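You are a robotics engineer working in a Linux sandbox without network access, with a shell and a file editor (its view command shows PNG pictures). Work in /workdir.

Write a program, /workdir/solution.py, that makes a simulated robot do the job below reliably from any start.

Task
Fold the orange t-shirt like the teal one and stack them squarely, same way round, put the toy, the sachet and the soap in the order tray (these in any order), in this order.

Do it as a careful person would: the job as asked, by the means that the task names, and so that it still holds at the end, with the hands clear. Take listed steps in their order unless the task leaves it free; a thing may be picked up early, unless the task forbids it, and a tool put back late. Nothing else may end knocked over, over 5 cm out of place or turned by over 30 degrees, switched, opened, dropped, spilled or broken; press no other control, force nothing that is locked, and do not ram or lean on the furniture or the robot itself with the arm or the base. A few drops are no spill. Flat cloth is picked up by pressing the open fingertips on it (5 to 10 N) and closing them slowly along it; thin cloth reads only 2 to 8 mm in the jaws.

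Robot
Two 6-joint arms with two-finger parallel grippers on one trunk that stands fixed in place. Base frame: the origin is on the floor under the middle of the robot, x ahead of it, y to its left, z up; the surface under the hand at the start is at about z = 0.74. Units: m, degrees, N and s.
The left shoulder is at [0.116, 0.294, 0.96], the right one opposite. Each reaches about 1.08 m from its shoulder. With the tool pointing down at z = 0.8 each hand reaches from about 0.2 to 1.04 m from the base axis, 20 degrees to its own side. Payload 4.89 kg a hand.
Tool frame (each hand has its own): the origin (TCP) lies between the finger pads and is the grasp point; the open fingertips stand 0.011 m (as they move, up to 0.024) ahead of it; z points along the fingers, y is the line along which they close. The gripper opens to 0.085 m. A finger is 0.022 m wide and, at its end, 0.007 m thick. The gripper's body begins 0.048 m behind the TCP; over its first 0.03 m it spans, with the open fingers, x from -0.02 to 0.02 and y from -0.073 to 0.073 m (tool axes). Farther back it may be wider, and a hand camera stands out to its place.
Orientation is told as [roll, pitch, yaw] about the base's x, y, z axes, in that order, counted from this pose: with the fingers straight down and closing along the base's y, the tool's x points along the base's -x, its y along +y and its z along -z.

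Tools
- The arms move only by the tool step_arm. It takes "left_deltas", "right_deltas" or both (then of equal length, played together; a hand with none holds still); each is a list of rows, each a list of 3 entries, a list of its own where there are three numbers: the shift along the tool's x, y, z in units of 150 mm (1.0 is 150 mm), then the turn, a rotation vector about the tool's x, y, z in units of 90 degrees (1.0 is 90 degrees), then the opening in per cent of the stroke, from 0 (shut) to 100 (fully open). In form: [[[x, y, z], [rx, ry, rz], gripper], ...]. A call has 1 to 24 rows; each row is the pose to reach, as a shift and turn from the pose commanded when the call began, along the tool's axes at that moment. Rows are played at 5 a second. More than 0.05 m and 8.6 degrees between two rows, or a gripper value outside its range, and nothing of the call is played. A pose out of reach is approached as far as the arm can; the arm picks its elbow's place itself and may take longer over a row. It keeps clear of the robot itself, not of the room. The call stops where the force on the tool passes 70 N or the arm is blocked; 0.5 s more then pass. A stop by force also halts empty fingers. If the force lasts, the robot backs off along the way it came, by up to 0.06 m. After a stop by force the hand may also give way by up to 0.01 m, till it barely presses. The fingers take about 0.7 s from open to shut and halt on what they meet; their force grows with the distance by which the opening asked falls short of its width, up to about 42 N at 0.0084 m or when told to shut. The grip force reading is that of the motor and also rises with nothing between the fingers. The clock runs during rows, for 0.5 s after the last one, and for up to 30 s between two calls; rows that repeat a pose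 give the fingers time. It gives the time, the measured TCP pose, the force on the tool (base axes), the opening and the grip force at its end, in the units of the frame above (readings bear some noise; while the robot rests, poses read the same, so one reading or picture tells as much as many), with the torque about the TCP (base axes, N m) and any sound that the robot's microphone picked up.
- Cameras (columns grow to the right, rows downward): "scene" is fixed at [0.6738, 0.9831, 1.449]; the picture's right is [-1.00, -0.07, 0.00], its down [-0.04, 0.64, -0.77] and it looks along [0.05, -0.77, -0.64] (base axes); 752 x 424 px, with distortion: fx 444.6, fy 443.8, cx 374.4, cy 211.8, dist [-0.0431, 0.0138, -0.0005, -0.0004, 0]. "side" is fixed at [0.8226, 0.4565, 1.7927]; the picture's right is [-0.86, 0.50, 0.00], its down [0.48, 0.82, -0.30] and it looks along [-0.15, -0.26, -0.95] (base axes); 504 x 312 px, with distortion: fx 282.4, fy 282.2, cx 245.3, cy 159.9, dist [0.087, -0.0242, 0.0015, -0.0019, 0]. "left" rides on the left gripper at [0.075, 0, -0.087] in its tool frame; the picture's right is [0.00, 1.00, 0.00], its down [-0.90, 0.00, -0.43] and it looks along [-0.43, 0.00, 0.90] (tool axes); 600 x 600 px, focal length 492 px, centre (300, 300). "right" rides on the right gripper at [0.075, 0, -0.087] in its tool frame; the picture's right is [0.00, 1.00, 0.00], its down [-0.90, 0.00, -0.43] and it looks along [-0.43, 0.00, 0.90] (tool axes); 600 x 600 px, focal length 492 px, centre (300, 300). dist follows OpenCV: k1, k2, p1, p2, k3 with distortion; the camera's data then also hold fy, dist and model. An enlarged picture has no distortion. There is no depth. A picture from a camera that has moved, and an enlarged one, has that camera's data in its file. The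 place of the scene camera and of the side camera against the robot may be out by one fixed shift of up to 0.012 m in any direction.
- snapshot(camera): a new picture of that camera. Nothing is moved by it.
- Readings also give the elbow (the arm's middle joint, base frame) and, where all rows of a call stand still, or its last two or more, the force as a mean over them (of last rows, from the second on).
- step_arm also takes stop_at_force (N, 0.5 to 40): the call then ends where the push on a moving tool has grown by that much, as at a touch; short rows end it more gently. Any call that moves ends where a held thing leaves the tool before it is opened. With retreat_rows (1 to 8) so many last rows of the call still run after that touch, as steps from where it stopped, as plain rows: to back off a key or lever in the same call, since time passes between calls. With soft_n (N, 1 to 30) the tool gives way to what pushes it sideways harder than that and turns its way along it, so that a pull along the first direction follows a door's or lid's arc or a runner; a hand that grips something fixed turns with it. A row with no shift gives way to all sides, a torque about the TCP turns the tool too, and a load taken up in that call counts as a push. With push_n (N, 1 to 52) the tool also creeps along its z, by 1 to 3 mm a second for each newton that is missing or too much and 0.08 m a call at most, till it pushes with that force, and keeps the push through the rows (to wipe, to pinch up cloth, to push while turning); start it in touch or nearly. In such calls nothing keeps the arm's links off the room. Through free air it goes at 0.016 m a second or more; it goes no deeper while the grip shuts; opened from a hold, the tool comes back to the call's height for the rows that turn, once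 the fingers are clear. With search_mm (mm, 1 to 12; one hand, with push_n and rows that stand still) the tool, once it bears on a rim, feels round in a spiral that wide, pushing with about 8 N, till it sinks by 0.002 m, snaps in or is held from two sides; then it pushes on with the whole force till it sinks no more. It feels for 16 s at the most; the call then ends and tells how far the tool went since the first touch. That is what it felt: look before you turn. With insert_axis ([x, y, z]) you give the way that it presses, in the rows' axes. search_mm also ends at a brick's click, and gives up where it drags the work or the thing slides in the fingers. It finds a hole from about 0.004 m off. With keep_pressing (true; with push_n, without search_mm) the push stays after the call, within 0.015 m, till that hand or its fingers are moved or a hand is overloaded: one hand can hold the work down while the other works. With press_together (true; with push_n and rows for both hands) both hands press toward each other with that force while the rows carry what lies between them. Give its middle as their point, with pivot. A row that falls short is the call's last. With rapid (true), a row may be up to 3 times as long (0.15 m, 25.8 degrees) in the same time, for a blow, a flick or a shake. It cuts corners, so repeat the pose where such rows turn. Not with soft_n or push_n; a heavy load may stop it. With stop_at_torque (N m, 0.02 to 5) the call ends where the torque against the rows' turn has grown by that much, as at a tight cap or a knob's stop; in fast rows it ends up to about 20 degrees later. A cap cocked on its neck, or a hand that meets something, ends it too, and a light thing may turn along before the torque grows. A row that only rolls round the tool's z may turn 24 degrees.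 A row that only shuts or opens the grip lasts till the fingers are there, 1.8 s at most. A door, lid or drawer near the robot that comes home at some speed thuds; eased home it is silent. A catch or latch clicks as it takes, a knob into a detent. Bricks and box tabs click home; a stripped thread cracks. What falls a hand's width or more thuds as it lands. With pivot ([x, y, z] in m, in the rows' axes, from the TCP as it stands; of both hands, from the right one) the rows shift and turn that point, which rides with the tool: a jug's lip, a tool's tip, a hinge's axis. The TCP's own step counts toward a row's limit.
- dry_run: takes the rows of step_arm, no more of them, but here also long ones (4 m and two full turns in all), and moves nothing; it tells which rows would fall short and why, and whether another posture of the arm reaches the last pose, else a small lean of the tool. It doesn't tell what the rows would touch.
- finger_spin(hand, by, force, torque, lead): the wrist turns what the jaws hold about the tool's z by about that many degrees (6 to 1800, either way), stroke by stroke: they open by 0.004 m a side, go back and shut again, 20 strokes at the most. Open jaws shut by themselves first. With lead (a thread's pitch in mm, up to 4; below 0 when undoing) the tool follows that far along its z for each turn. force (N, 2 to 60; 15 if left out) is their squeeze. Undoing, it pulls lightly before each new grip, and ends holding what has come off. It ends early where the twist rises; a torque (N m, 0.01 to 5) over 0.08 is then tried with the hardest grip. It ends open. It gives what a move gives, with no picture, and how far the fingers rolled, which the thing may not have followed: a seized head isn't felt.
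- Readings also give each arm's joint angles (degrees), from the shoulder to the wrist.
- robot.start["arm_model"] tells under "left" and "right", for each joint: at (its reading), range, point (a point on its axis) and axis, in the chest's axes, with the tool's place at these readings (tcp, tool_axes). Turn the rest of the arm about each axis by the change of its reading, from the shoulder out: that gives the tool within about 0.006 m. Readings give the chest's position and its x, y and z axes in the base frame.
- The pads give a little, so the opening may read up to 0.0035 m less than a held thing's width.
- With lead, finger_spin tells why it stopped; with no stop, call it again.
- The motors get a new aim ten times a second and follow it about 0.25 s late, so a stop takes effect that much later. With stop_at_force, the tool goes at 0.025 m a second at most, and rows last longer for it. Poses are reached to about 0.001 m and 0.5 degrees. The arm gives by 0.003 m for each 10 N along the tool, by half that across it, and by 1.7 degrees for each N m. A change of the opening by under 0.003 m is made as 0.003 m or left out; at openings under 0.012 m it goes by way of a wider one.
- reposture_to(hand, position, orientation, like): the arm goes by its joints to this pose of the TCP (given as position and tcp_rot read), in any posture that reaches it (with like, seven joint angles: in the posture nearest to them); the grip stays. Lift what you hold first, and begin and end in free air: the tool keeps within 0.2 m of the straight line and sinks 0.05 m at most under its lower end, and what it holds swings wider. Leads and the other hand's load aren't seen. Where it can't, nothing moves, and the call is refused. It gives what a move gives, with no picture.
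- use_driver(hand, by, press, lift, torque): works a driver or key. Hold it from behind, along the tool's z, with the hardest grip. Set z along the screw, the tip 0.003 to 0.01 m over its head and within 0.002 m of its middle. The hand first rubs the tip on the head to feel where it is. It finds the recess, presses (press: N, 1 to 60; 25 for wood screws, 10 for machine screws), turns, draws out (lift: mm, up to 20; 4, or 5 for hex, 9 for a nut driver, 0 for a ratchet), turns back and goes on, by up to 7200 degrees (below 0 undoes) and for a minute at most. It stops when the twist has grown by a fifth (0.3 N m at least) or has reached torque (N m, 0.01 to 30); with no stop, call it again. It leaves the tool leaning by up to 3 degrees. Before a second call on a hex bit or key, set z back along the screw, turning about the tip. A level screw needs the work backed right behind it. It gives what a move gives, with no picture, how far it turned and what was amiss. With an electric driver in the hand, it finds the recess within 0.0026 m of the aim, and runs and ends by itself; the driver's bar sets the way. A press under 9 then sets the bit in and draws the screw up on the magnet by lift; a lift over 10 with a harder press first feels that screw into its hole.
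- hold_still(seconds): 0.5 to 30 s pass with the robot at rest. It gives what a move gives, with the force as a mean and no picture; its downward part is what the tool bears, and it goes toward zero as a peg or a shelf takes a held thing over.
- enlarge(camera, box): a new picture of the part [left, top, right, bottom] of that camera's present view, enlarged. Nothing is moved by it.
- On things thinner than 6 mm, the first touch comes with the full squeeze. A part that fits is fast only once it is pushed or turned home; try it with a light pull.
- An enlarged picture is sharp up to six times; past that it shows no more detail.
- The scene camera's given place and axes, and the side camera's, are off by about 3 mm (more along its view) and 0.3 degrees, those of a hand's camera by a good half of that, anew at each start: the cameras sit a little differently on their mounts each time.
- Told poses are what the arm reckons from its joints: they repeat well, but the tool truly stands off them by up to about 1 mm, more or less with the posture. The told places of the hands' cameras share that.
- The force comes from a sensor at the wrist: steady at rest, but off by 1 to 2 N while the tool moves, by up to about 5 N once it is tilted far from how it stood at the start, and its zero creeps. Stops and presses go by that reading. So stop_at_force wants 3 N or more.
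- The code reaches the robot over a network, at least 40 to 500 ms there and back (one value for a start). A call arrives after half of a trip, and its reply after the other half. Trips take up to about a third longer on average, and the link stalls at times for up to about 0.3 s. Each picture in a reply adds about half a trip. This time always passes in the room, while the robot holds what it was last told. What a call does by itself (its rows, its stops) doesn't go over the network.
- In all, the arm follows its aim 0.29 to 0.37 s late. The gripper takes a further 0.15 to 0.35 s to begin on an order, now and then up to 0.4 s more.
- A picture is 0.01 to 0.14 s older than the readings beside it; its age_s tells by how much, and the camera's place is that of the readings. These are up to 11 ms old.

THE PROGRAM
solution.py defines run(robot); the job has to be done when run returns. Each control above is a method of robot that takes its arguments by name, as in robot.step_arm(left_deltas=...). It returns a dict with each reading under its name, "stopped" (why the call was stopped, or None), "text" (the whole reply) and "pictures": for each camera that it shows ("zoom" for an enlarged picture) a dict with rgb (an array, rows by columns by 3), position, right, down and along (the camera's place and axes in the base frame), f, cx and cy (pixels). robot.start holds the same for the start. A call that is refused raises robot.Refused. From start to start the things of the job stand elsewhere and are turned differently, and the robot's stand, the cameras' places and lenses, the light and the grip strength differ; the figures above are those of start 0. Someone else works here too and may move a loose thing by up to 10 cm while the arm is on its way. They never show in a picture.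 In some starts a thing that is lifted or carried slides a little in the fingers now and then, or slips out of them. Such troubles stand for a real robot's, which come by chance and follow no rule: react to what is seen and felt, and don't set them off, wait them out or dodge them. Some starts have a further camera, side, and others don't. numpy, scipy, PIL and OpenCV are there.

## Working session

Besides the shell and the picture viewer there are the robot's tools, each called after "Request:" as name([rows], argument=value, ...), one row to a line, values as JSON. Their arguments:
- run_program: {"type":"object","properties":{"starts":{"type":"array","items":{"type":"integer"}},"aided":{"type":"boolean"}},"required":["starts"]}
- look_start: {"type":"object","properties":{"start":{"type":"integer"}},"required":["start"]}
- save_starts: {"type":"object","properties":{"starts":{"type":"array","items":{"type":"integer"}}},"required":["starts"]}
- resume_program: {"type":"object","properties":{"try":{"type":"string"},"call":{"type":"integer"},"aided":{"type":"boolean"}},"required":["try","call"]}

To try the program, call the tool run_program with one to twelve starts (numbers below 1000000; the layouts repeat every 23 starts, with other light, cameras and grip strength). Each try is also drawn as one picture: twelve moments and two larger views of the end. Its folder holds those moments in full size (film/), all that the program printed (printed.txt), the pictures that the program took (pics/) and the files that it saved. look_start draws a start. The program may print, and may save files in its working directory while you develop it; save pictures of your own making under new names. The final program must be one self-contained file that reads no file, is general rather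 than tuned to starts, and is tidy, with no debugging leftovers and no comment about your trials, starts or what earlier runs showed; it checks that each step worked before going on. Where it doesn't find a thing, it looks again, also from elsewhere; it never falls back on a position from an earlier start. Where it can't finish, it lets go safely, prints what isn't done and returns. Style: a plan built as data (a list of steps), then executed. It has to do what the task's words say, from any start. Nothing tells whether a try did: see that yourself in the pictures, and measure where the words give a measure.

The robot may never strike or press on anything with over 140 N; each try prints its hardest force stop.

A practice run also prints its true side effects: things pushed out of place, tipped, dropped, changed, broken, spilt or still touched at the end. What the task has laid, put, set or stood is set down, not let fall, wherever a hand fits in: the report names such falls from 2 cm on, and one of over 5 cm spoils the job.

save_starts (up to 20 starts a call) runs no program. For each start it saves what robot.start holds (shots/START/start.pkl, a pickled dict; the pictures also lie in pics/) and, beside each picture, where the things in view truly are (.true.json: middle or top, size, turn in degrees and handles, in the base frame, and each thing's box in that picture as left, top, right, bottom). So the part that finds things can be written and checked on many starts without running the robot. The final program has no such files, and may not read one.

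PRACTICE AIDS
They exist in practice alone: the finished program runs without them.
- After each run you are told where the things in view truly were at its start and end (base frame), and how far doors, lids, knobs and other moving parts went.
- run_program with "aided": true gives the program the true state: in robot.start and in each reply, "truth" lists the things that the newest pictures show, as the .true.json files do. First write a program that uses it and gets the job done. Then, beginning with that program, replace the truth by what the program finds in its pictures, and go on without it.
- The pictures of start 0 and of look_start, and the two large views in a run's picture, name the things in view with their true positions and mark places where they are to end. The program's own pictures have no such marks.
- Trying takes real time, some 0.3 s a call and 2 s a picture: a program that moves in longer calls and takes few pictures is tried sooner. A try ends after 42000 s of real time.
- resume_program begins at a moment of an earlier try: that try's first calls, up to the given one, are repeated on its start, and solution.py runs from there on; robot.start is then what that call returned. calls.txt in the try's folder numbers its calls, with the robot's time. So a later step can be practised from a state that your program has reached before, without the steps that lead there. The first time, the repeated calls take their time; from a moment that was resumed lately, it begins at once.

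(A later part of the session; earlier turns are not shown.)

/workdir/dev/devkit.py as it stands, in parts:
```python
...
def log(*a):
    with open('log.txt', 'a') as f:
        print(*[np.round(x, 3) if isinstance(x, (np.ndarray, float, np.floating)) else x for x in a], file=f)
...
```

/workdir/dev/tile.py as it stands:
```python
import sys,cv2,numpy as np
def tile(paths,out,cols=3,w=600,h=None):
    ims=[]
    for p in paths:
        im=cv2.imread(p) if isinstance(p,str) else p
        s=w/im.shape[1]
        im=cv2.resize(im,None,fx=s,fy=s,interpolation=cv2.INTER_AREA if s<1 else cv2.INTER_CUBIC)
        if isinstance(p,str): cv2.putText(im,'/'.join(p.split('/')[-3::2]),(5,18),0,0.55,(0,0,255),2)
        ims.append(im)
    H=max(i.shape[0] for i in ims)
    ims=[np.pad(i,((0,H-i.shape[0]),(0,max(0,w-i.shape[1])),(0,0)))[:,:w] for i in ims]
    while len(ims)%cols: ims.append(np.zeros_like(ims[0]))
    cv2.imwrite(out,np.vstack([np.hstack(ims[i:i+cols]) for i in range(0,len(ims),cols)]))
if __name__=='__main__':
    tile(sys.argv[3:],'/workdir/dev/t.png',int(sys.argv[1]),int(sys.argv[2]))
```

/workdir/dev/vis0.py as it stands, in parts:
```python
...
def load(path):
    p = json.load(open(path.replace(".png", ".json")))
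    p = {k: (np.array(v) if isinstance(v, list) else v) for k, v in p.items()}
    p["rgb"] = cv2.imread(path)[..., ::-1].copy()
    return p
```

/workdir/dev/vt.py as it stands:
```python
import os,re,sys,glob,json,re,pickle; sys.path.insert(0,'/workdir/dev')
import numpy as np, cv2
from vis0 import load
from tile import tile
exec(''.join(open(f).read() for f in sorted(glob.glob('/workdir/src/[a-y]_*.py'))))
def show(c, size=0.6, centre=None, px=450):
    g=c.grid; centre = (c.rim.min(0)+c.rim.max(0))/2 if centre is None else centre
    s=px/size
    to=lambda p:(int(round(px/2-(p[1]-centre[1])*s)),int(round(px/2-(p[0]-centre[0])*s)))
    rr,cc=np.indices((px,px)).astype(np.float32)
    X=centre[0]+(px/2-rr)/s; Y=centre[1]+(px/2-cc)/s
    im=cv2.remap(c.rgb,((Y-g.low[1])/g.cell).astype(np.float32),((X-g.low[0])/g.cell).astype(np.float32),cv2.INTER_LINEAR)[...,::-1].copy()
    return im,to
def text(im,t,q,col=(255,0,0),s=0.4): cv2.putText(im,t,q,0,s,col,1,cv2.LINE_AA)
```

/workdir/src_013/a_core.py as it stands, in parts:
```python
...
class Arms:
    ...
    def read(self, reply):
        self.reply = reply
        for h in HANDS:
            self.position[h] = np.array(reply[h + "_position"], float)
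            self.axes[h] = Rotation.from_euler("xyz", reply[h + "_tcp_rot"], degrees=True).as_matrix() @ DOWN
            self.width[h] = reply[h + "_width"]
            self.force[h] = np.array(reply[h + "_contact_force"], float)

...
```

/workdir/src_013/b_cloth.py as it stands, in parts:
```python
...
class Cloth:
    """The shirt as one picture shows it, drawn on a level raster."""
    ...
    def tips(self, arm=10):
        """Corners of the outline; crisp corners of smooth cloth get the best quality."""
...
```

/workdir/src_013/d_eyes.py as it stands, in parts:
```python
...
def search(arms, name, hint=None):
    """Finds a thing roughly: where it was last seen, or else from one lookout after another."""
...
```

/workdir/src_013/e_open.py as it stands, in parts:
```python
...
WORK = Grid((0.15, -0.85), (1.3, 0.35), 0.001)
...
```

View /workdir/dev/t.png

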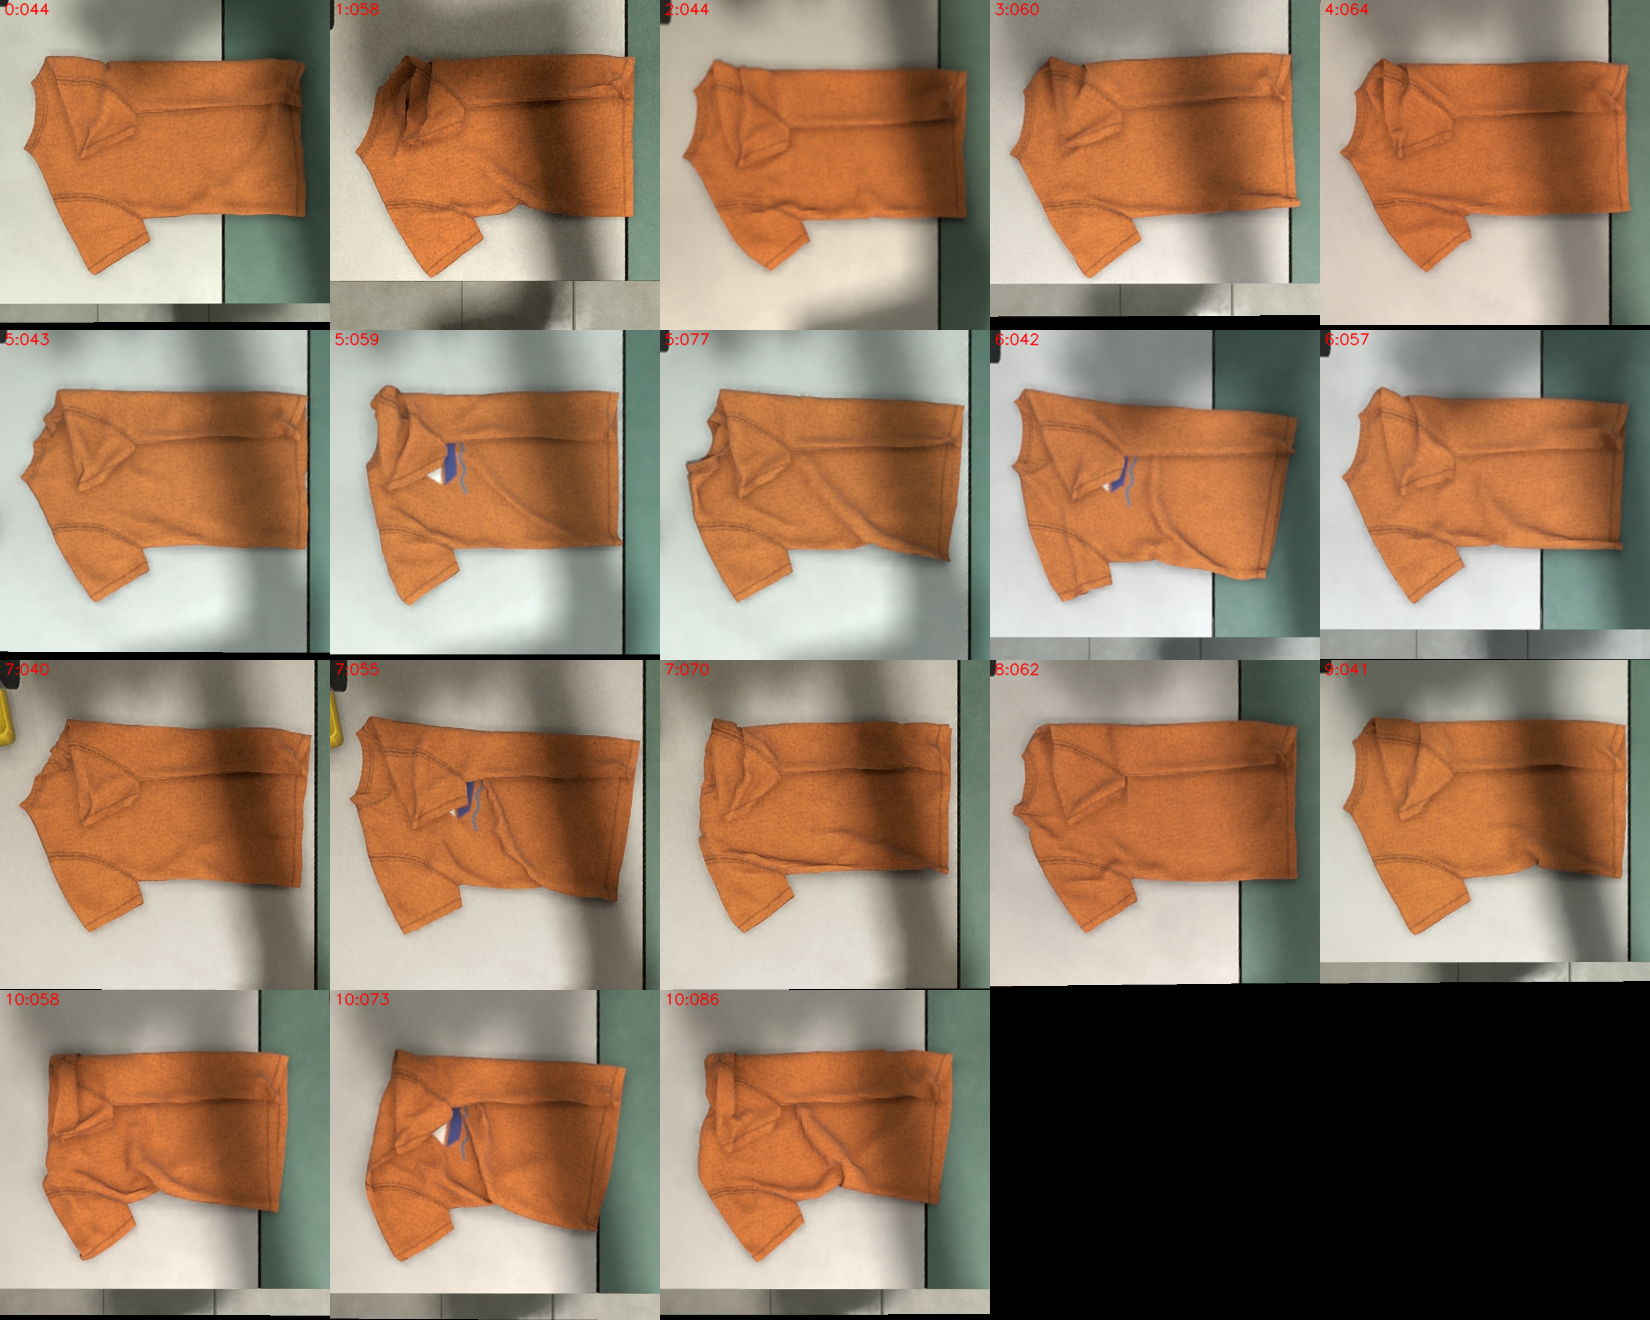

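```bash
cd /workdir; cat > dev/cs.py <<'EOF'
# small explicit cloth model (single layer, no self contact) for comparing drag paths
import numpy as np, cv2, scipy.sparse as sp
from matplotlib.path import Path
EOF
python3 -c "import matplotlib" 2>&1 | tail -1
cat > dev/cs.py <<'EOF'
# small explicit cloth model (single layer, no self contact) for comparing drag paths
import numpy as np, cv2, scipy.sparse as sp, math
half=[(0.445,0),(0.451,0.035),(0.467,0.056),(0.417,0.17),(0.362,0.264),(0.269,0.218),(0.283,0.178),(0,0.173)]
POLY=np.array(half+[(t,-l) for t,l in half[:0:-1]],np.float32)
H=0.01442
def mesh():
    idx={};P=[]
    for i in range(36):
        for j in range(-20,21):
            p=(i*H,j*H)
            if cv2.pointPolygonTest(POLY*1000,(p[0]*1000,p[1]*1000),True)>-6.5: idx[i,j]=len(P);P.append(p)
    P=np.array(P);Q=[(idx[i,j],idx[i+1,j],idx[i+1,j+1],idx[i,j+1]) for i,j in idx if (i+1,j) in idx and (i+1,j+1) in idx and (i,j+1) in idx]
    E=[];W=[]
    for (i,j),a in idx.items():
        for d,w in(((1,0),1),((0,1),1),((1,1),0),((1,-1),0)):
            b=idx.get((i+d[0],j+d[1]))
            if b is not None:E.append((a,b));W.append(w)
    rows=[]
    for (i,j),a in idx.items():
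        for d in((1,0),(0,1)):
            b,c=idx.get((i+d[0],j+d[1])),idx.get((i-d[0],j-d[1]))
            if b is not None and c is not None: rows.append(((a,-2),(b,1),(c,1)))
    s=math.sqrt(2)
    for q in Q: rows.append(tuple(zip(q,(s,-s,s,-s))))
    B=sp.lil_matrix((len(rows),len(P)))
    for r,row in enumerate(rows):
        for a,w in row:B[r,a]=w
    E=np.array(E);D=sp.csr_matrix((np.tile([-1.,1],len(E)),(np.repeat(np.arange(len(E)),2),E.ravel())),shape=(len(E),len(P)))
    return P,np.array(Q),D.astype(np.float32),np.array(W),(B.T@B).tocsr().astype(np.float32)
P,Q,D,W,K=mesh();DT=D.T.tocsr();L0=np.linalg.norm(D@P,axis=1).astype(np.float32)
def node(run,lat): return int(np.argmin(np.linalg.norm(P-(run,lat),axis=1)))
class Sim:
    def __init__(s,x,ell=0.02,mu=0.7,shear=0.3,c=16.,damp=2.5,edge=-9):
        s.x=x.astype(np.float32);s.v=np.zeros_like(s.x);s.k=(c*c/H**2*np.where(W,1,shear)).astype(np.float32)
        s.K=(K*np.float32(9.8*ell**3/H**4)).tocsr();s.mu=mu;s.damp=damp;s.dt=np.float32(0.55*H/c);s.pins=[];s.edge=edge
    def step(s,target):
        dt=s.dt;d=D@(s.x+s.v*(0.25*dt));l=np.sqrt(np.einsum('ij,ij->i',d,d))
        a=-(DT@(d*(s.k*(1-L0/l))[:,None]))-s.K@s.x;a[:,2]-=9.8
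        v=(s.v+a*dt)*np.float32(1-s.damp*dt)
        push=-(s.x[:,2]/dt+v[:,2]);hit=np.flatnonzero(push>0)
        if len(hit):
            p=push[hit];vt=v[hit,:2];n=np.hypot(vt[:,0],vt[:,1])+1e-9
            v[hit,:2]=vt*np.maximum(0,1-s.mu*p/n)[:,None];v[hit,2]+=p
        if len(s.pins):v[s.pins]=(target-s.x[s.pins])/dt
        s.v=v;s.x=s.x+v*dt
    def go(s,stations,step=0.046,rest=0.5):
        now=s.x[s.pins].astype(float);aim=now.copy();f=now.copy()
        for st in list(stations)+[None]:
            goal=now if st is None else np.array(st);T=rest if st is None else 0.2*max(1,math.ceil(np.linalg.norm(goal-now,axis=1).max()/step));n=int(T/s.dt)
            for i in range(n):
                aim+=(now+(goal-now)*(i+1)/n-aim)*s.dt/0.1;s.step(aim)
            now=goal
    def free(s,T=0.5):
        s.pins=[]
        for i in range(int(T/s.dt)):s.step(None)
def render(x,px=260,size=0.6,label=''):
    im=np.full((px,px,3),225,np.uint8);c=(x[:,:2].min(0)+x[:,:2].max(0))/2
    uv=np.c_[px/2-(x[:,1]-c[1])*px/size,px/2-(x[:,0]-c[0])*px/size]
    n=np.cross(x[Q[:,2]]-x[Q[:,0]],x[Q[:,3]]-x[Q[:,1]]);n/=np.linalg.norm(n,axis=1)[:,None]+1e-9
    for k in np.argsort(x[Q,2].mean(1)+0.004*(n[:,2]>0)):
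        sh=0.35+0.65*abs(n[k]@(0.3,0.35,0.89));col=(40,120,240) if n[k,2]<0 else (200,140,60)
        cv2.fillConvexPoly(im,(uv[Q[k]]*8).astype(np.int32),[int(v*sh) for v in col],cv2.LINE_AA,3)
    cv2.putText(im,label,(3,12),0,0.4,(0,0,200),1,cv2.LINE_AA);return im
GL,GR=node(0.357,0.25),node(0.01,0.162)
def way(d):return np.array([math.cos(math.radians(d)),math.sin(math.radians(d))])
FLAT=np.array([[P[g,1]-0.102,P[g,0]] for g in(GL,GR)])
def dragged(height,short,skew,extra=0.,slope=0.6):
    pull=way(-skew);hi=(FLAT-FLAT[0])@pull
    o=np.c_[FLAT-(short+slope*hi)[:,None]*pull,height+hi];u=(o[0]-o[1])/np.linalg.norm(o[0]-o[1]);o[0]+=extra/2*u;o[1]-=extra/2*u;return o
def folded(part,height,more=(0.005,0.005)):
    return np.c_[-part*(FLAT[:,0]+more),FLAT[:,1],0.008+height*FLAT[:,0]]
FOLD=[folded(0,.8),folded(.55,.52),folded(.9,.18),folded(1,0)]
def hang(first,seed,**k):
    rng=np.random.default_rng(seed);a,b=first;u=(a-b)/np.linalg.norm(a-b);dn=np.array([0,0,-1.]);dn-=u*(dn@u);dn/=np.linalg.norm(dn)
    fu=(P[GL]-P[GR])/np.linalg.norm(P[GL]-P[GR]);fd=np.array([fu[1],-fu[0]]);rel=P-P[GR];S,T=rel@fu,rel@fd
    w=sum(rng.normal()*0.008*np.sin(S*rng.uniform(5,25)+T*rng.uniform(-10,10)+rng.uniform(0,6)) for _ in range(4))*np.clip(T/0.15,0,1)
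    w+=rng.choice([-1,1])*0.25*np.clip(P[:,0]-0.36,0,1)
    x=b+S[:,None]*u*np.linalg.norm(a-b)/np.linalg.norm(P[GL]-P[GR])+T[:,None]*dn+w[:,None]*np.cross(u,dn);lift=max(0,0.02-x[:,2].min());x[:,2]+=lift
    s=Sim(x,**k);s.pins=[GL,GR];s.go([first+(0,0,lift)],rest=0.8);s.go([first],rest=0.2);return s
KEY={'hem':node(0,-0.173),'nhps':node(0.465,-0.056),'fhps':node(0.465,0.056),'cuff':node(0.36,-0.26),'pit':node(0.28,-0.175)}
def errors(x): return {k:(x[n,:2]-(P[n,1]-0.102,P[n,0]))[::-1] for k,n in KEY.items()}
def trial(job):
    name,path,seed,k=job;s=hang(path[0],seed,**k);s.go(path[1:],rest=0.4);s.go(FOLD,0.035,0.3);s.free(0.3)
    return name,seed,errors(s.x),s.x
def batch(paths,seeds,px=230,**k):
    from multiprocessing import Pool
    import sys;sys.path.insert(0,'/workdir/dev');from tile import tile
    with Pool(2) as p:R=p.map(trial,[(n,path,sd,k) for n,path in paths.items() for sd in seeds],1)
    for n in paths:
        e={q:np.array([r[2][q] for r in R if r[0]==n])*1000 for q in KEY}
        print(f'{n:14s}',' '.join(f'{q} {np.round(v.mean(0)).astype(int)}±{np.abs(v-v.mean(0)).max():.0f}' for q,v in e.items()))
    tile([render(r[3],px,label=f'{r[0]} {r[1]}') for r in R],'/workdir/dev/t.png',len(seeds)*max(1,6//len(seeds)),px)
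def straight(sk,extra=0.): return [dragged(h,s,sk,extra) for h,s in((.53,.66),(.4,.51),(.27,.32),(.14,.15))]+[dragged(.14,.11,0)]
EOF
cat > /tmp/c1.py <<'EOF'
import sys;sys.path.insert(0,'/workdir/dev')
from cs import *
print(len(P))
batch({f'skew{s}':straight(s) for s in(0,12,24,30)},[0,1,2])
EOF
export OMP_NUM_THREADS=1 OPENBLAS_NUM_THREADS=1; time python3 /tmp/c1.py
```

```text
ModuleNotFoundError: No module named 'matplotlib'
880
skew0          hem [-12 -47]±1 nhps [ -8 -63]±0 fhps [ -4 -63]±0 cuff [-14 -40]±19 pit [-12 -56]±1
skew12         hem [  5 -52]±0 nhps [  4 -49]±0 fhps [  3 -49]±0 cuff [  6 -50]±0 pit [  5 -51]±0
skew24         hem [ 18 -53]±0 nhps [ 12 -33]±0 fhps [  7 -33]±0 cuff [ 22 -37]±0 pit [ 18 -41]±0
skew30         hem [139  22]±4 nhps [ 17 -22]±0 fhps [  8 -22]±0 cuff [ 31 -29]±0 pit [ 26 -35]±0
real	0m28.485s
user	0m53.680s
sys	0m0.114s
```

View /workdir/dev/t.png

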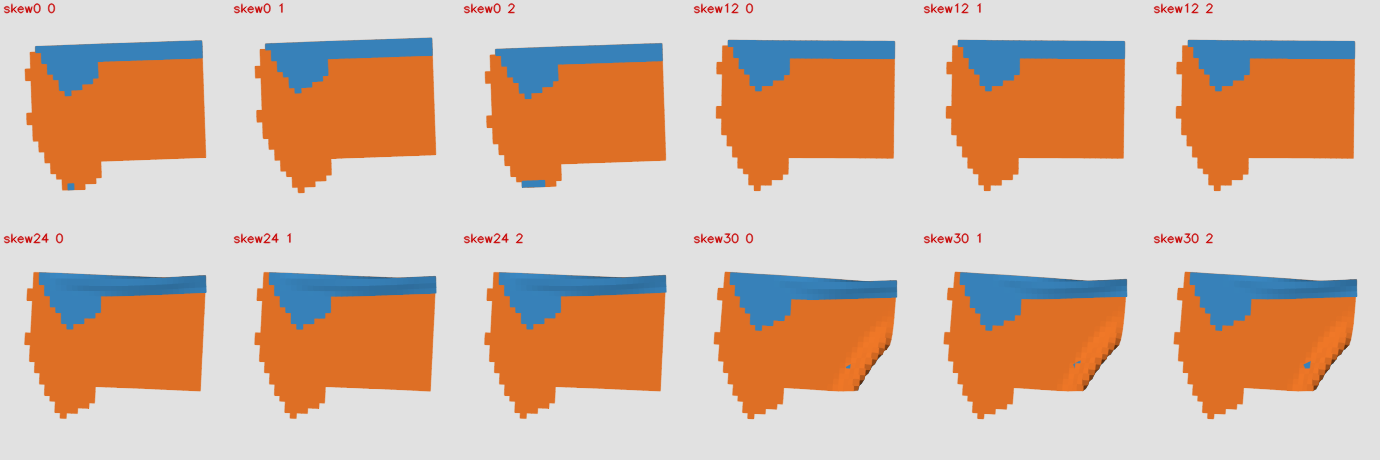

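```bash
cd /workdir; cat > /tmp/c1.py <<'EOF'
import sys;sys.path.insert(0,'/workdir/dev')
from cs import *
import shutil
ims=[]
for k in (dict(ell=0.012),dict(ell=0.008),dict(ell=0.008,mu=0.4),dict(ell=0.006,shear=0.1)):
    print(k);batch({f'skew{s}':straight(s) for s in(0,12,24)},[0,1],**k);ims.append(cv2.imread('/workdir/dev/t.png'))
cv2.imwrite('/workdir/dev/t.png',np.vstack(ims))
EOF
export OMP_NUM_THREADS=1 OPENBLAS_NUM_THREADS=1; time python3 /tmp/c1.py
```

```text
{'ell': 0.012}
skew0          hem [-13 -47]±1 nhps [-52 -63]±44 fhps [-47 -64]±43 cuff [-16 -33]±1 pit [-13 -58]±1
skew12         hem [  5 -52]±0 nhps [  4 -49]±0 fhps [  3 -49]±0 cuff [  6 -50]±0 pit [  5 -51]±0
skew24         hem [106 -32]±5 nhps [ 12 -32]±1 fhps [  6 -32]±0 cuff [ 21 -36]±1 pit [ 17 -40]±1
{'ell': 0.008}
skew0          hem [-13 -47]±0 nhps [-124  -62]±0 fhps [-119  -62]±0 cuff [-17 -34]±0 pit [-14 -59]±0
skew12         hem [ 34 -52]±0 nhps [  4 -49]±0 fhps [  2 -49]±0 cuff [  5 -36]±14 pit [  5 -51]±0
skew24         hem [108  26]±72 nhps [ 11 -33]±2 fhps [  6 -33]±2 cuff [ 20 -38]±2 pit [ 16 -42]±2
{'ell': 0.008, 'mu': 0.4}
skew0          hem [-10 -37]±0 nhps [-93 -50]±29 fhps [-75 -51]±43 cuff [-12 -21]±0 pit [-10 -47]±0
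skew12         hem [ 35 -46]±29 nhps [  4 -38]±0 fhps [  2 -38]±0 cuff [  8 -25]±14 pit [  6 -41]±0
skew24         hem [ 96 -37]±21 nhps [ 10 -25]±1 fhps [  4 -26]±1 cuff [ 20 -30]±1 pit [ 16 -35]±1
{'ell': 0.006, 'shear': 0.1}
skew0          hem [-15 -49]±1 nhps [-96 -66]±1 fhps [-77 -66]±14 cuff [-18 -51]±15 pit [-15 -62]±1
skew12         hem [ 36 -53]±28 nhps [  6 -51]±1 fhps [  3 -52]±1 cuff [  8 -39]±15 pit [  7 -54]±1
skew24         hem [135 -22]±30 nhps [ 14 -37]±1 fhps [  7 -37]±1 cuff [ 25 -42]±1 pit [ 20 -46]±1
real	0m54.807s
user	1m45.650s
sys	0m0.212s
```

View /workdir/dev/t.png

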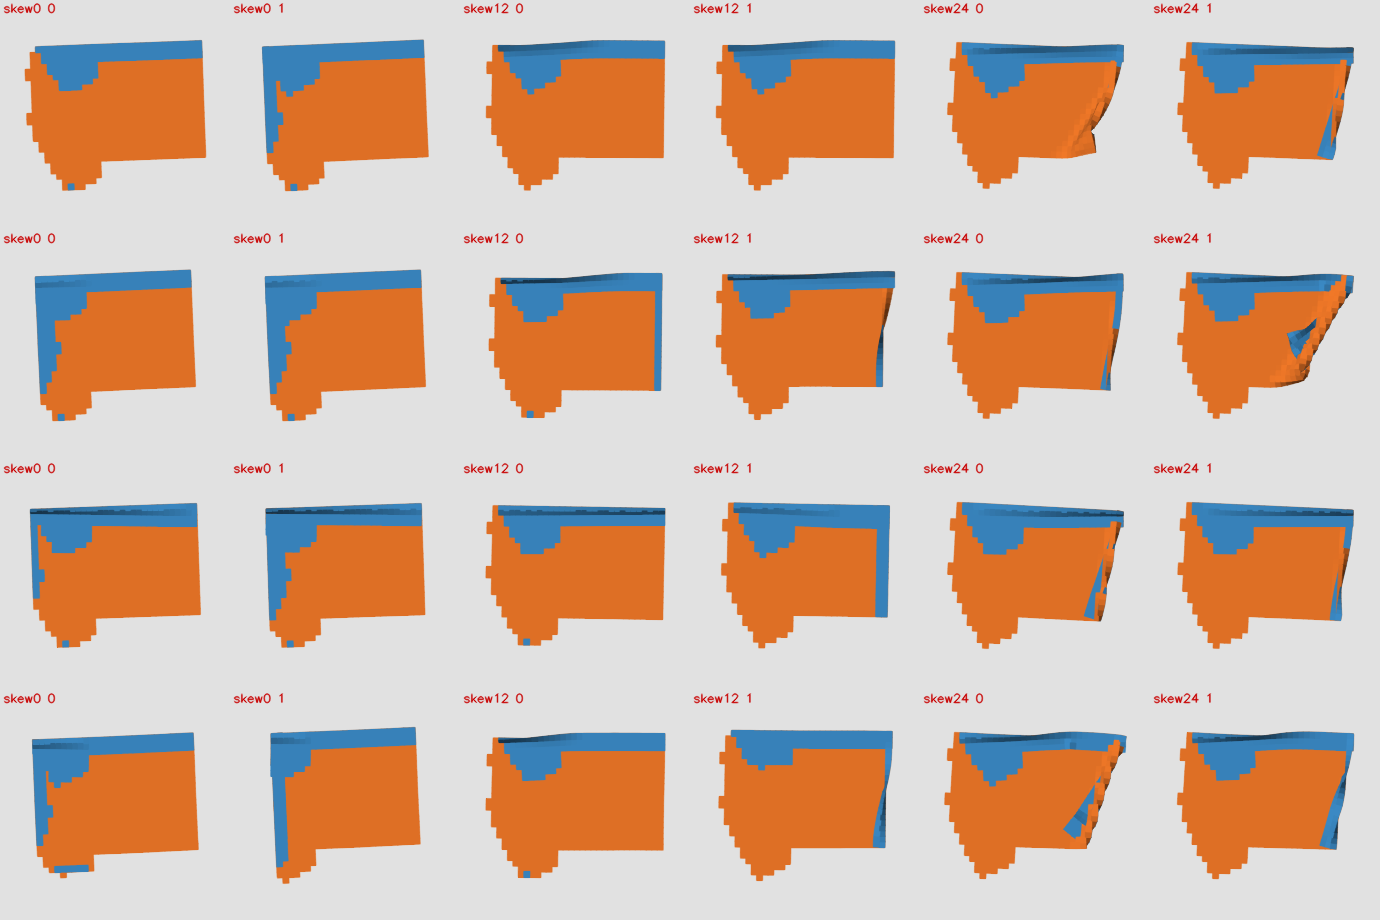

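```bash
cd /workdir; cat >> dev/cs.py <<'EOF'
def path(tilts,drags,HS=((.53,.66),(.4,.51),(.27,.32),(.14,.15),(.14,.11)),extra=0.,end=0.):
    off=[end]
    for k in range(len(HS)-1,0,-1): off.insert(0,off[0]+(HS[k-1][1]-HS[k][1])*math.tan(math.radians(drags[k-1])))
    out=[]
    for (h,s),t,o in zip(HS,tilts,off):
        d=dragged(h,0,t,extra);d[:,0]-=s;d[:,1]+=o;out.append(d)
    return out
def score(paths,seeds,models):
    from multiprocessing import Pool
    jobs=[(n,p,sd,k) for n,p in paths.items() for k in models for sd in seeds]
    with Pool(2) as pool:R=pool.map(trial,jobs,1)
    for n in paths:
        rs=[r[2] for r in R if r[0]==n]
        hem=[np.linalg.norm(r['hem']-r['pit']) for r in rs];col=[max(np.linalg.norm(r[q]-r['pit']) for q in('nhps','fhps')) for r in rs]
        print(f'{n:16s} hem',' '.join('%3d'%(1000*v) for v in hem),'| collar',' '.join('%3d'%(1000*v) for v in col),'| pit',np.round(1000*np.mean([r['pit'] for r in rs],0)),flush=True)
    return R
EOF
cat > /tmp/c1.py <<'EOF'
import sys;sys.path.insert(0,'/workdir/dev')
from cs import *
Ps={'s0':path([0]*5,[0]*4),'s6':path([6,6,6,6,0],[6]*4),'s9':path([9,9,9,9,0],[9]*4),'s12':path([12,12,12,12,0],[12]*4),'s18':path([18]*4+[0],[18]*4),
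 'up':path([4,6,16,20,0],[6,14,22,20]),'down':path([18,14,8,0,0],[16,10,4,0]),'t0d18':path([0]*5,[18]*4),'t12d0':path([12]*4+[0],[0]*4),'t9x':path([9,9,9,9,0],[9]*4,extra=0.012),'t9m':path([9,9,9,9,0],[9]*4,extra=-0.012)}
score(Ps,[0,1,2],[dict(ell=0.009,mu=0.25),dict(ell=0.007,mu=0.25),dict(ell=0.008,mu=0.6)])
EOF
export OMP_NUM_THREADS=1 OPENBLAS_NUM_THREADS=1; time python3 /tmp/c1.py
```

```text
s0               hem   2   5   6   5   5   5  11  11  11 | collar   3 112 112 141  84  83  53 110 110 | pit [ -8. -41.]
s6               hem   3   2   3  57  57   3   9  30   9 | collar  56  56  56  85   0  56  54  54  53 | pit [ -6. -46.]
s9               hem  28   1   3  57  57   4  58  30   9 | collar   1   1   3   0   0  54  54  50  54 | pit [ -6. -44.]
s12              hem  57  28  29  28  57  28  14  58  29 | collar   0   2   5   2   0  28   7   6   7 | pit [ -6. -46.]
s18              hem  29  57  57  57  57  57  54  29  72 | collar   6   4   6   4   4   5   8   8   7 | pit [ -8. -47.]
up               hem   5   6   5  57  57  57   4   5   5 | collar   5  52   6   2   2  27   4  49  26 | pit [ -6. -46.]
down             hem   3  57  29  29  57  29  16  30  30 | collar   3   0   3   4   2   4  20  20  20 | pit [ -8. -38.]
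t0d18            hem   8   8   5  10   8   8   7   5   5 | collar   8 122 120  96  94  65  94 108  92 | pit [ 10. -35.]
t12d0            hem  18  59  34  19  59  59  23  61  23 | collar  20  18  20  20  18  18  49  49  49 | pit [-24. -47.]
t9x              hem   2   2   2   2  28  28   6   5   6 | collar   2   2   2   2   1   2   6   6  54 | pit [ -6. -41.]
t9m              hem  29  57   5  29  57  29  10  58  11 | collar   4  56  55   5  57  55   9  53  53 | pit [ -7. -48.]
real	3m32.079s
user	6m56.663s
sys	0m0.168s
```

```bash
cd /workdir; python3 - <<'EOF'
s=open('dev/cs.py').read()
s=s.replace("""    for i in range(36):
        for j in range(-20,21):
            p=(i*H,j*H)
""","""    import os;an=math.radians(float(os.environ.get('ANG',0)));ca,sa=math.cos(an),math.sin(an)
    for i in range(-30,50):
        for j in range(-40,41):
            p=((i*ca-j*sa)*H,(i*sa+j*ca)*H)
""")
s=s.replace("    P=np.array(P);Q=","""    P=np.array(P);rim=np.vstack([np.linspace(a,b,200) for a,b in zip(POLY,np.roll(POLY,-1,0))])
    Q=""")
open('dev/cs.py','w').write(s)
EOF
cat > /tmp/c1.py <<'EOF'
import sys;sys.path.insert(0,'/workdir/dev')
from cs import *
Ps={f's{s}x{x}':path([s]*4+[0],[s]*4,extra=x/1000) for s in(0,6,12,18) for x in(0,12,22)}
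score(Ps,[0,1],[dict(ell=0.009,mu=0.25),dict(ell=0.006,mu=0.25),dict(ell=0.007,mu=0.6)])
EOF
export OMP_NUM_THREADS=1 OPENBLAS_NUM_THREADS=1; time (ANG=23 python3 /tmp/c1.py; echo;  ANG=-35 python3 /tmp/c1.py)
```

```text
s0x0             hem   2   5   2   2  12  11 | collar  27  26  27  56  39  44 | pit [ -7. -41.]
s0x12            hem   1   1   1   0  10  10 | collar  28  28  28  28  24  38 | pit [ -6. -37.]
s0x22            hem   0   0   0   1   7   8 | collar  29  29  29  58  25  40 | pit [ -6. -32.]
s6x0             hem   1   1   1   2  10  33 | collar  28  28  28  28  24  25 | pit [ -5. -44.]
s6x12            hem   0   0  29  29   7  33 | collar  28   0  28  28  25  25 | pit [ -5. -40.]
s6x22            hem   0   0   0   0   6   5 | collar  29  29  29  29  25  26 | pit [ -5. -37.]
s12x0            hem  59  59  59  59  61  61 | collar  27   2  27  27  25  25 | pit [ -6. -45.]
s12x12           hem   2   2  30  58  32  89 | collar  27  27  27  27  25  25 | pit [ -6. -41.]
s12x22           hem   1  29   2  58   5  31 | collar   0   0  28  28  26  26 | pit [ -6. -38.]
s18x0            hem  60  60 118 118  91  74 | collar   5   5  26  26  25  25 | pit [ -8. -47.]
s18x12           hem  13  62 118 147  89  86 | collar   2   2  26  26  26  25 | pit [ -7. -42.]
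s18x22           hem 146 146 146 146  62  44 | collar   5   4   4   5  27  27 | pit [ -8. -39.]

s0x0             hem   2   2   2   2   8  10 | collar   1   1   1   1   7   9 | pit [ -7. -39.]
s0x12            hem   2   1   1   1  10   7 | collar   1   1   1   0   9   6 | pit [ -7. -35.]
s0x22            hem   0   0   1   0   7   8 | collar   1   1   0   1  24   6 | pit [ -6. -31.]
s6x0             hem   1   1   2   1   7  35 | collar   1   1   1   1   6   6 | pit [ -5. -44.]
s6x12            hem   1  26   1   1   6   6 | collar   0   9   0   0   5   4 | pit [ -5. -40.]
s6x22            hem   1   0  28   0   5   5 | collar   1   1   1   1   3   3 | pit [ -9. -34.]
s12x0            hem   3   3   3   3   6   6 | collar   2   2   2   2   5   5 | pit [ -6. -45.]
s12x12           hem   3   3   3   3   5   5 | collar   2   2   2   2   4  26 | pit [ -6. -42.]
s12x22           hem   3   2   3   3   5   5 | collar   1   1   2   1   3   3 | pit [ -7. -38.]
s18x0            hem  63   7  63   7  92  63 | collar   6   6   6   6   6   5 | pit [ -9. -46.]
s18x12           hem  63  63 121  63  92 149 | collar   6   5   6   6   5   5 | pit [ -9. -43.]
s18x22           hem  92  63 121  34 120  33 | collar   6   5   6   5   4   3 | pit [-10. -40.]
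real	5m6.955s
user	9m58.349s
sys	0m0.308s
```

```bash
cd /workdir; python3 - <<'EOF'
import re,glob,numpy as np
for f in sorted(glob.glob('runs/01[23]_start*/log.txt')):
    kind=None
    for l in open(f):
        if l.startswith('HOLD'): kind=l.split()[1]; P=np.array(eval(re.search(r'\[\[.*?\]\]',l).group(0))); d=np.linalg.norm(P[0]-P[1])
        if l.startswith('taut') and kind=='flank': print(f[5:16],'tips apart %.3f'%d,l.strip())
EOF
python3 - <<'EOF'
import re,glob,numpy as np
D=[]
for f in sorted(glob.glob('/workdir/runs/013_start*/log.txt')):
    for l in open(f):
        if l.startswith('HOLD drape'): P=np.array(eval(re.search(r'\[\[.*?\]\]',l).group(0))); D.append(np.linalg.norm(P[0]-P[1]))
print(np.round(np.sort(D),3))
EOF
grep -A9 "HOLD drape" runs/013_start32/log.txt | grep -v TRUTH | cut -c1-200
```

```text
013_start23 tips apart 0.352 taut 0.413
013_start23 tips apart 0.363 taut 0.372
013_start25 tips apart 0.342 taut 0.352
013_start26 tips apart 0.358 taut 0.38
013_start27 tips apart 0.379 taut 0.393
013_start27 tips apart 0.318 taut 0.384
013_start27 tips apart 0.393 taut 0.38
013_start29 tips apart 0.376 taut 0.373
013_start29 tips apart 0.335 taut 0.381
013_start29 tips apart 0.370 taut 0.384
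013_start31 tips apart 0.403 taut 0.408
[0.3   0.302 0.302 0.306 0.308 0.311 0.312 0.319 0.319 0.319 0.328 0.332
 0.336 0.336 0.338 0.352 0.353 0.353 0.353 0.357 0.36  0.361 0.363 0.364
 0.365 0.366 0.366 0.369 0.373 0.373 0.377 0.378 0.378 0.379 0.379 0.379
 0.38  0.38  0.38  0.381 0.382 0.383 0.383 0.383 0.384 0.384 0.385 0.385
 0.385 0.387 0.387 0.389 0.39  0.391 0.391 0.392 0.392 0.393 0.399]
HOLD drape [[0.579, -0.044], [0.653, -0.418]] [-21, 49] {'left': -2.77081799974529, 'right': -2.77081799974529}
[22] 7r t=60.1 real=7 l [0.59,-0.05,0.85] [0,0,-20] F[-0.2,0.2,-0.2] w0.0339 g0.0 | r [0.664,-0.406,0.85] [0,0,50] F[-0.2,0.5,0.0] w0.0339 g0.1  
[23] snapshot left t=None real=2
pinch left [ 0.572 -0.047] yaw -20.587 lean [ 0. -0.]
[24] snapshot right t=None real=2
pinch right [ 0.652 -0.416] yaw 49.323 lean [0. 0.]
[25] 4r t=68.4 real=224 l [0.587,-0.052,0.766] [0,0,-21] F[-1.2,0.1,3.6] w0.0035 g16.1 | r [0.662,-0.406,0.767] [0,0,49] F[-0.2,-0.6,3.1] w0.0035 g42.6  
[26] 17r t=72.9 real=150 l [0.35,0.125,1.295] [0,0,-23] F[-0.4,-0.3,-0.8] w0.0035 g16.3 | r [0.27,-0.214,1.277] [0,0,47] F[0.2,0.7,0.1] w0.0035 g42.3  
[27] 19r t=77.8 real=169 l [0.878,-0.01,0.903] [4,-9,-24] F[-0.5,0.1,-0.3] w0.0035 g16.4 | r [0.85,-0.353,0.818] [0,0,46] F[-0.5,0.2,0.6] w0.0035 g42.9  
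```

```bash
cd /workdir; python3 dev/rd.py 013 HOLD 6 280 1,3 23 24 25 26 27 28 29 30 31 32 33 34
```

```text
(no output)
```

View /workdir/dev/t.png

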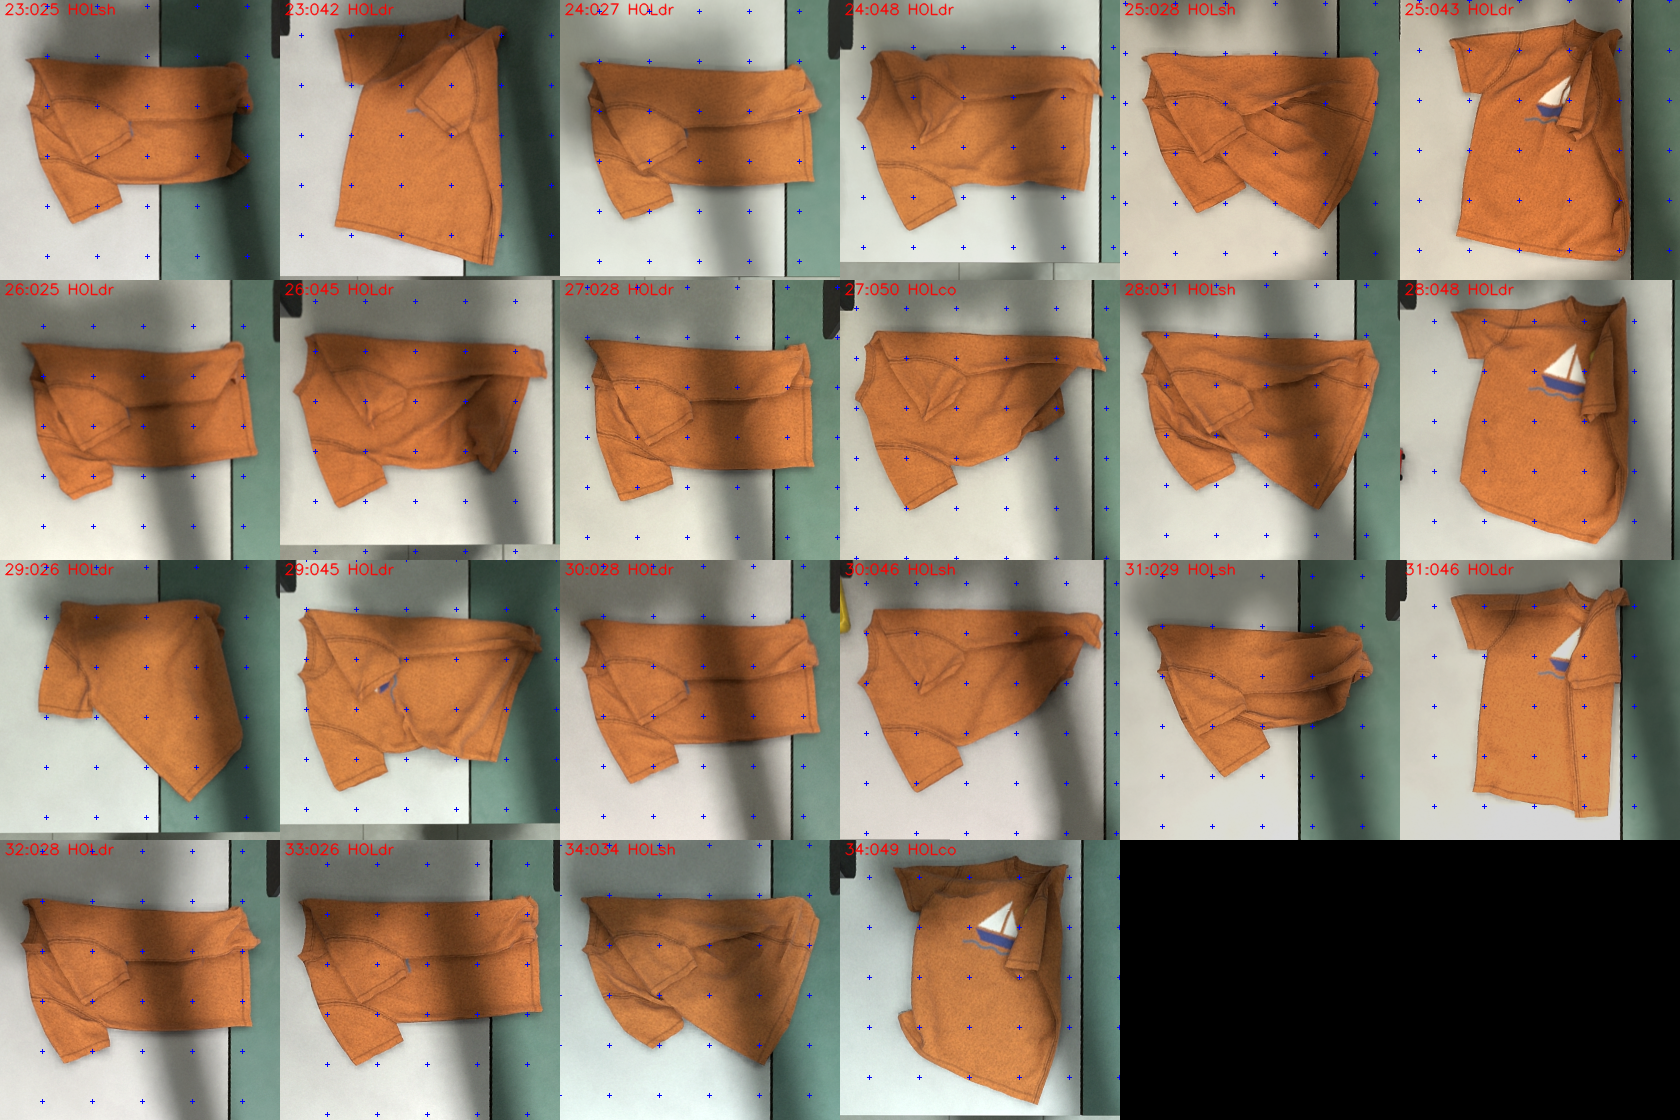

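```bash
cd /workdir; cat > dev/seq.py <<'EOF'
# seq.py RUN cols px slice starts... : each round's view with tips and the chosen hold
exec(open('/workdir/dev/vt.py').read())
run=sys.argv[1]; cols,px=map(int,sys.argv[2:4]); sel=eval('slice('+sys.argv[4]+')'); ims=[]
for s in sys.argv[5:]:
    d=f'/workdir/runs/{run}_start{s}'; cnt=0; want=[]
    for l in open(d+'/log.txt'):
        if re.match(r'\[\d+\] snapshot right',l): cnt+=1
        if l.startswith('HOLD'): want.append((cnt,l.split()[1],eval(re.search(r'\[\[.*?\]\]',l).group(0))))
    for n,kind,P in want[sel]:
        f=sorted(glob.glob(d+'/pics/*_right.png'))[n]
        c=Cloth(load(f),WORK,0.743); im,to=show(c,0.62,px=px); im=np.clip(im*(215/np.percentile(im[...,2],85)),0,255).astype(np.uint8)
        text(im,f'{s}:{f.split("/")[-1][:3]} {kind} {c.area:.3f}',(4,14),(0,0,255),0.45)
        for t in c.tips(): cv2.circle(im,to(t.point),2,(255,0,0),-1)
        for p,k in zip(P,'LR'): cv2.circle(im,to(p),7,(0,160,0),1); text(im,k,(to(p)[0]+7,to(p)[1]),(0,120,0))
        ims.append(im)
tile(ims,'/workdir/dev/t.png',cols,px)
EOF
python3 dev/seq.py 013 7 240 3,17 25 27 31 26
```

```text
(no output)
```

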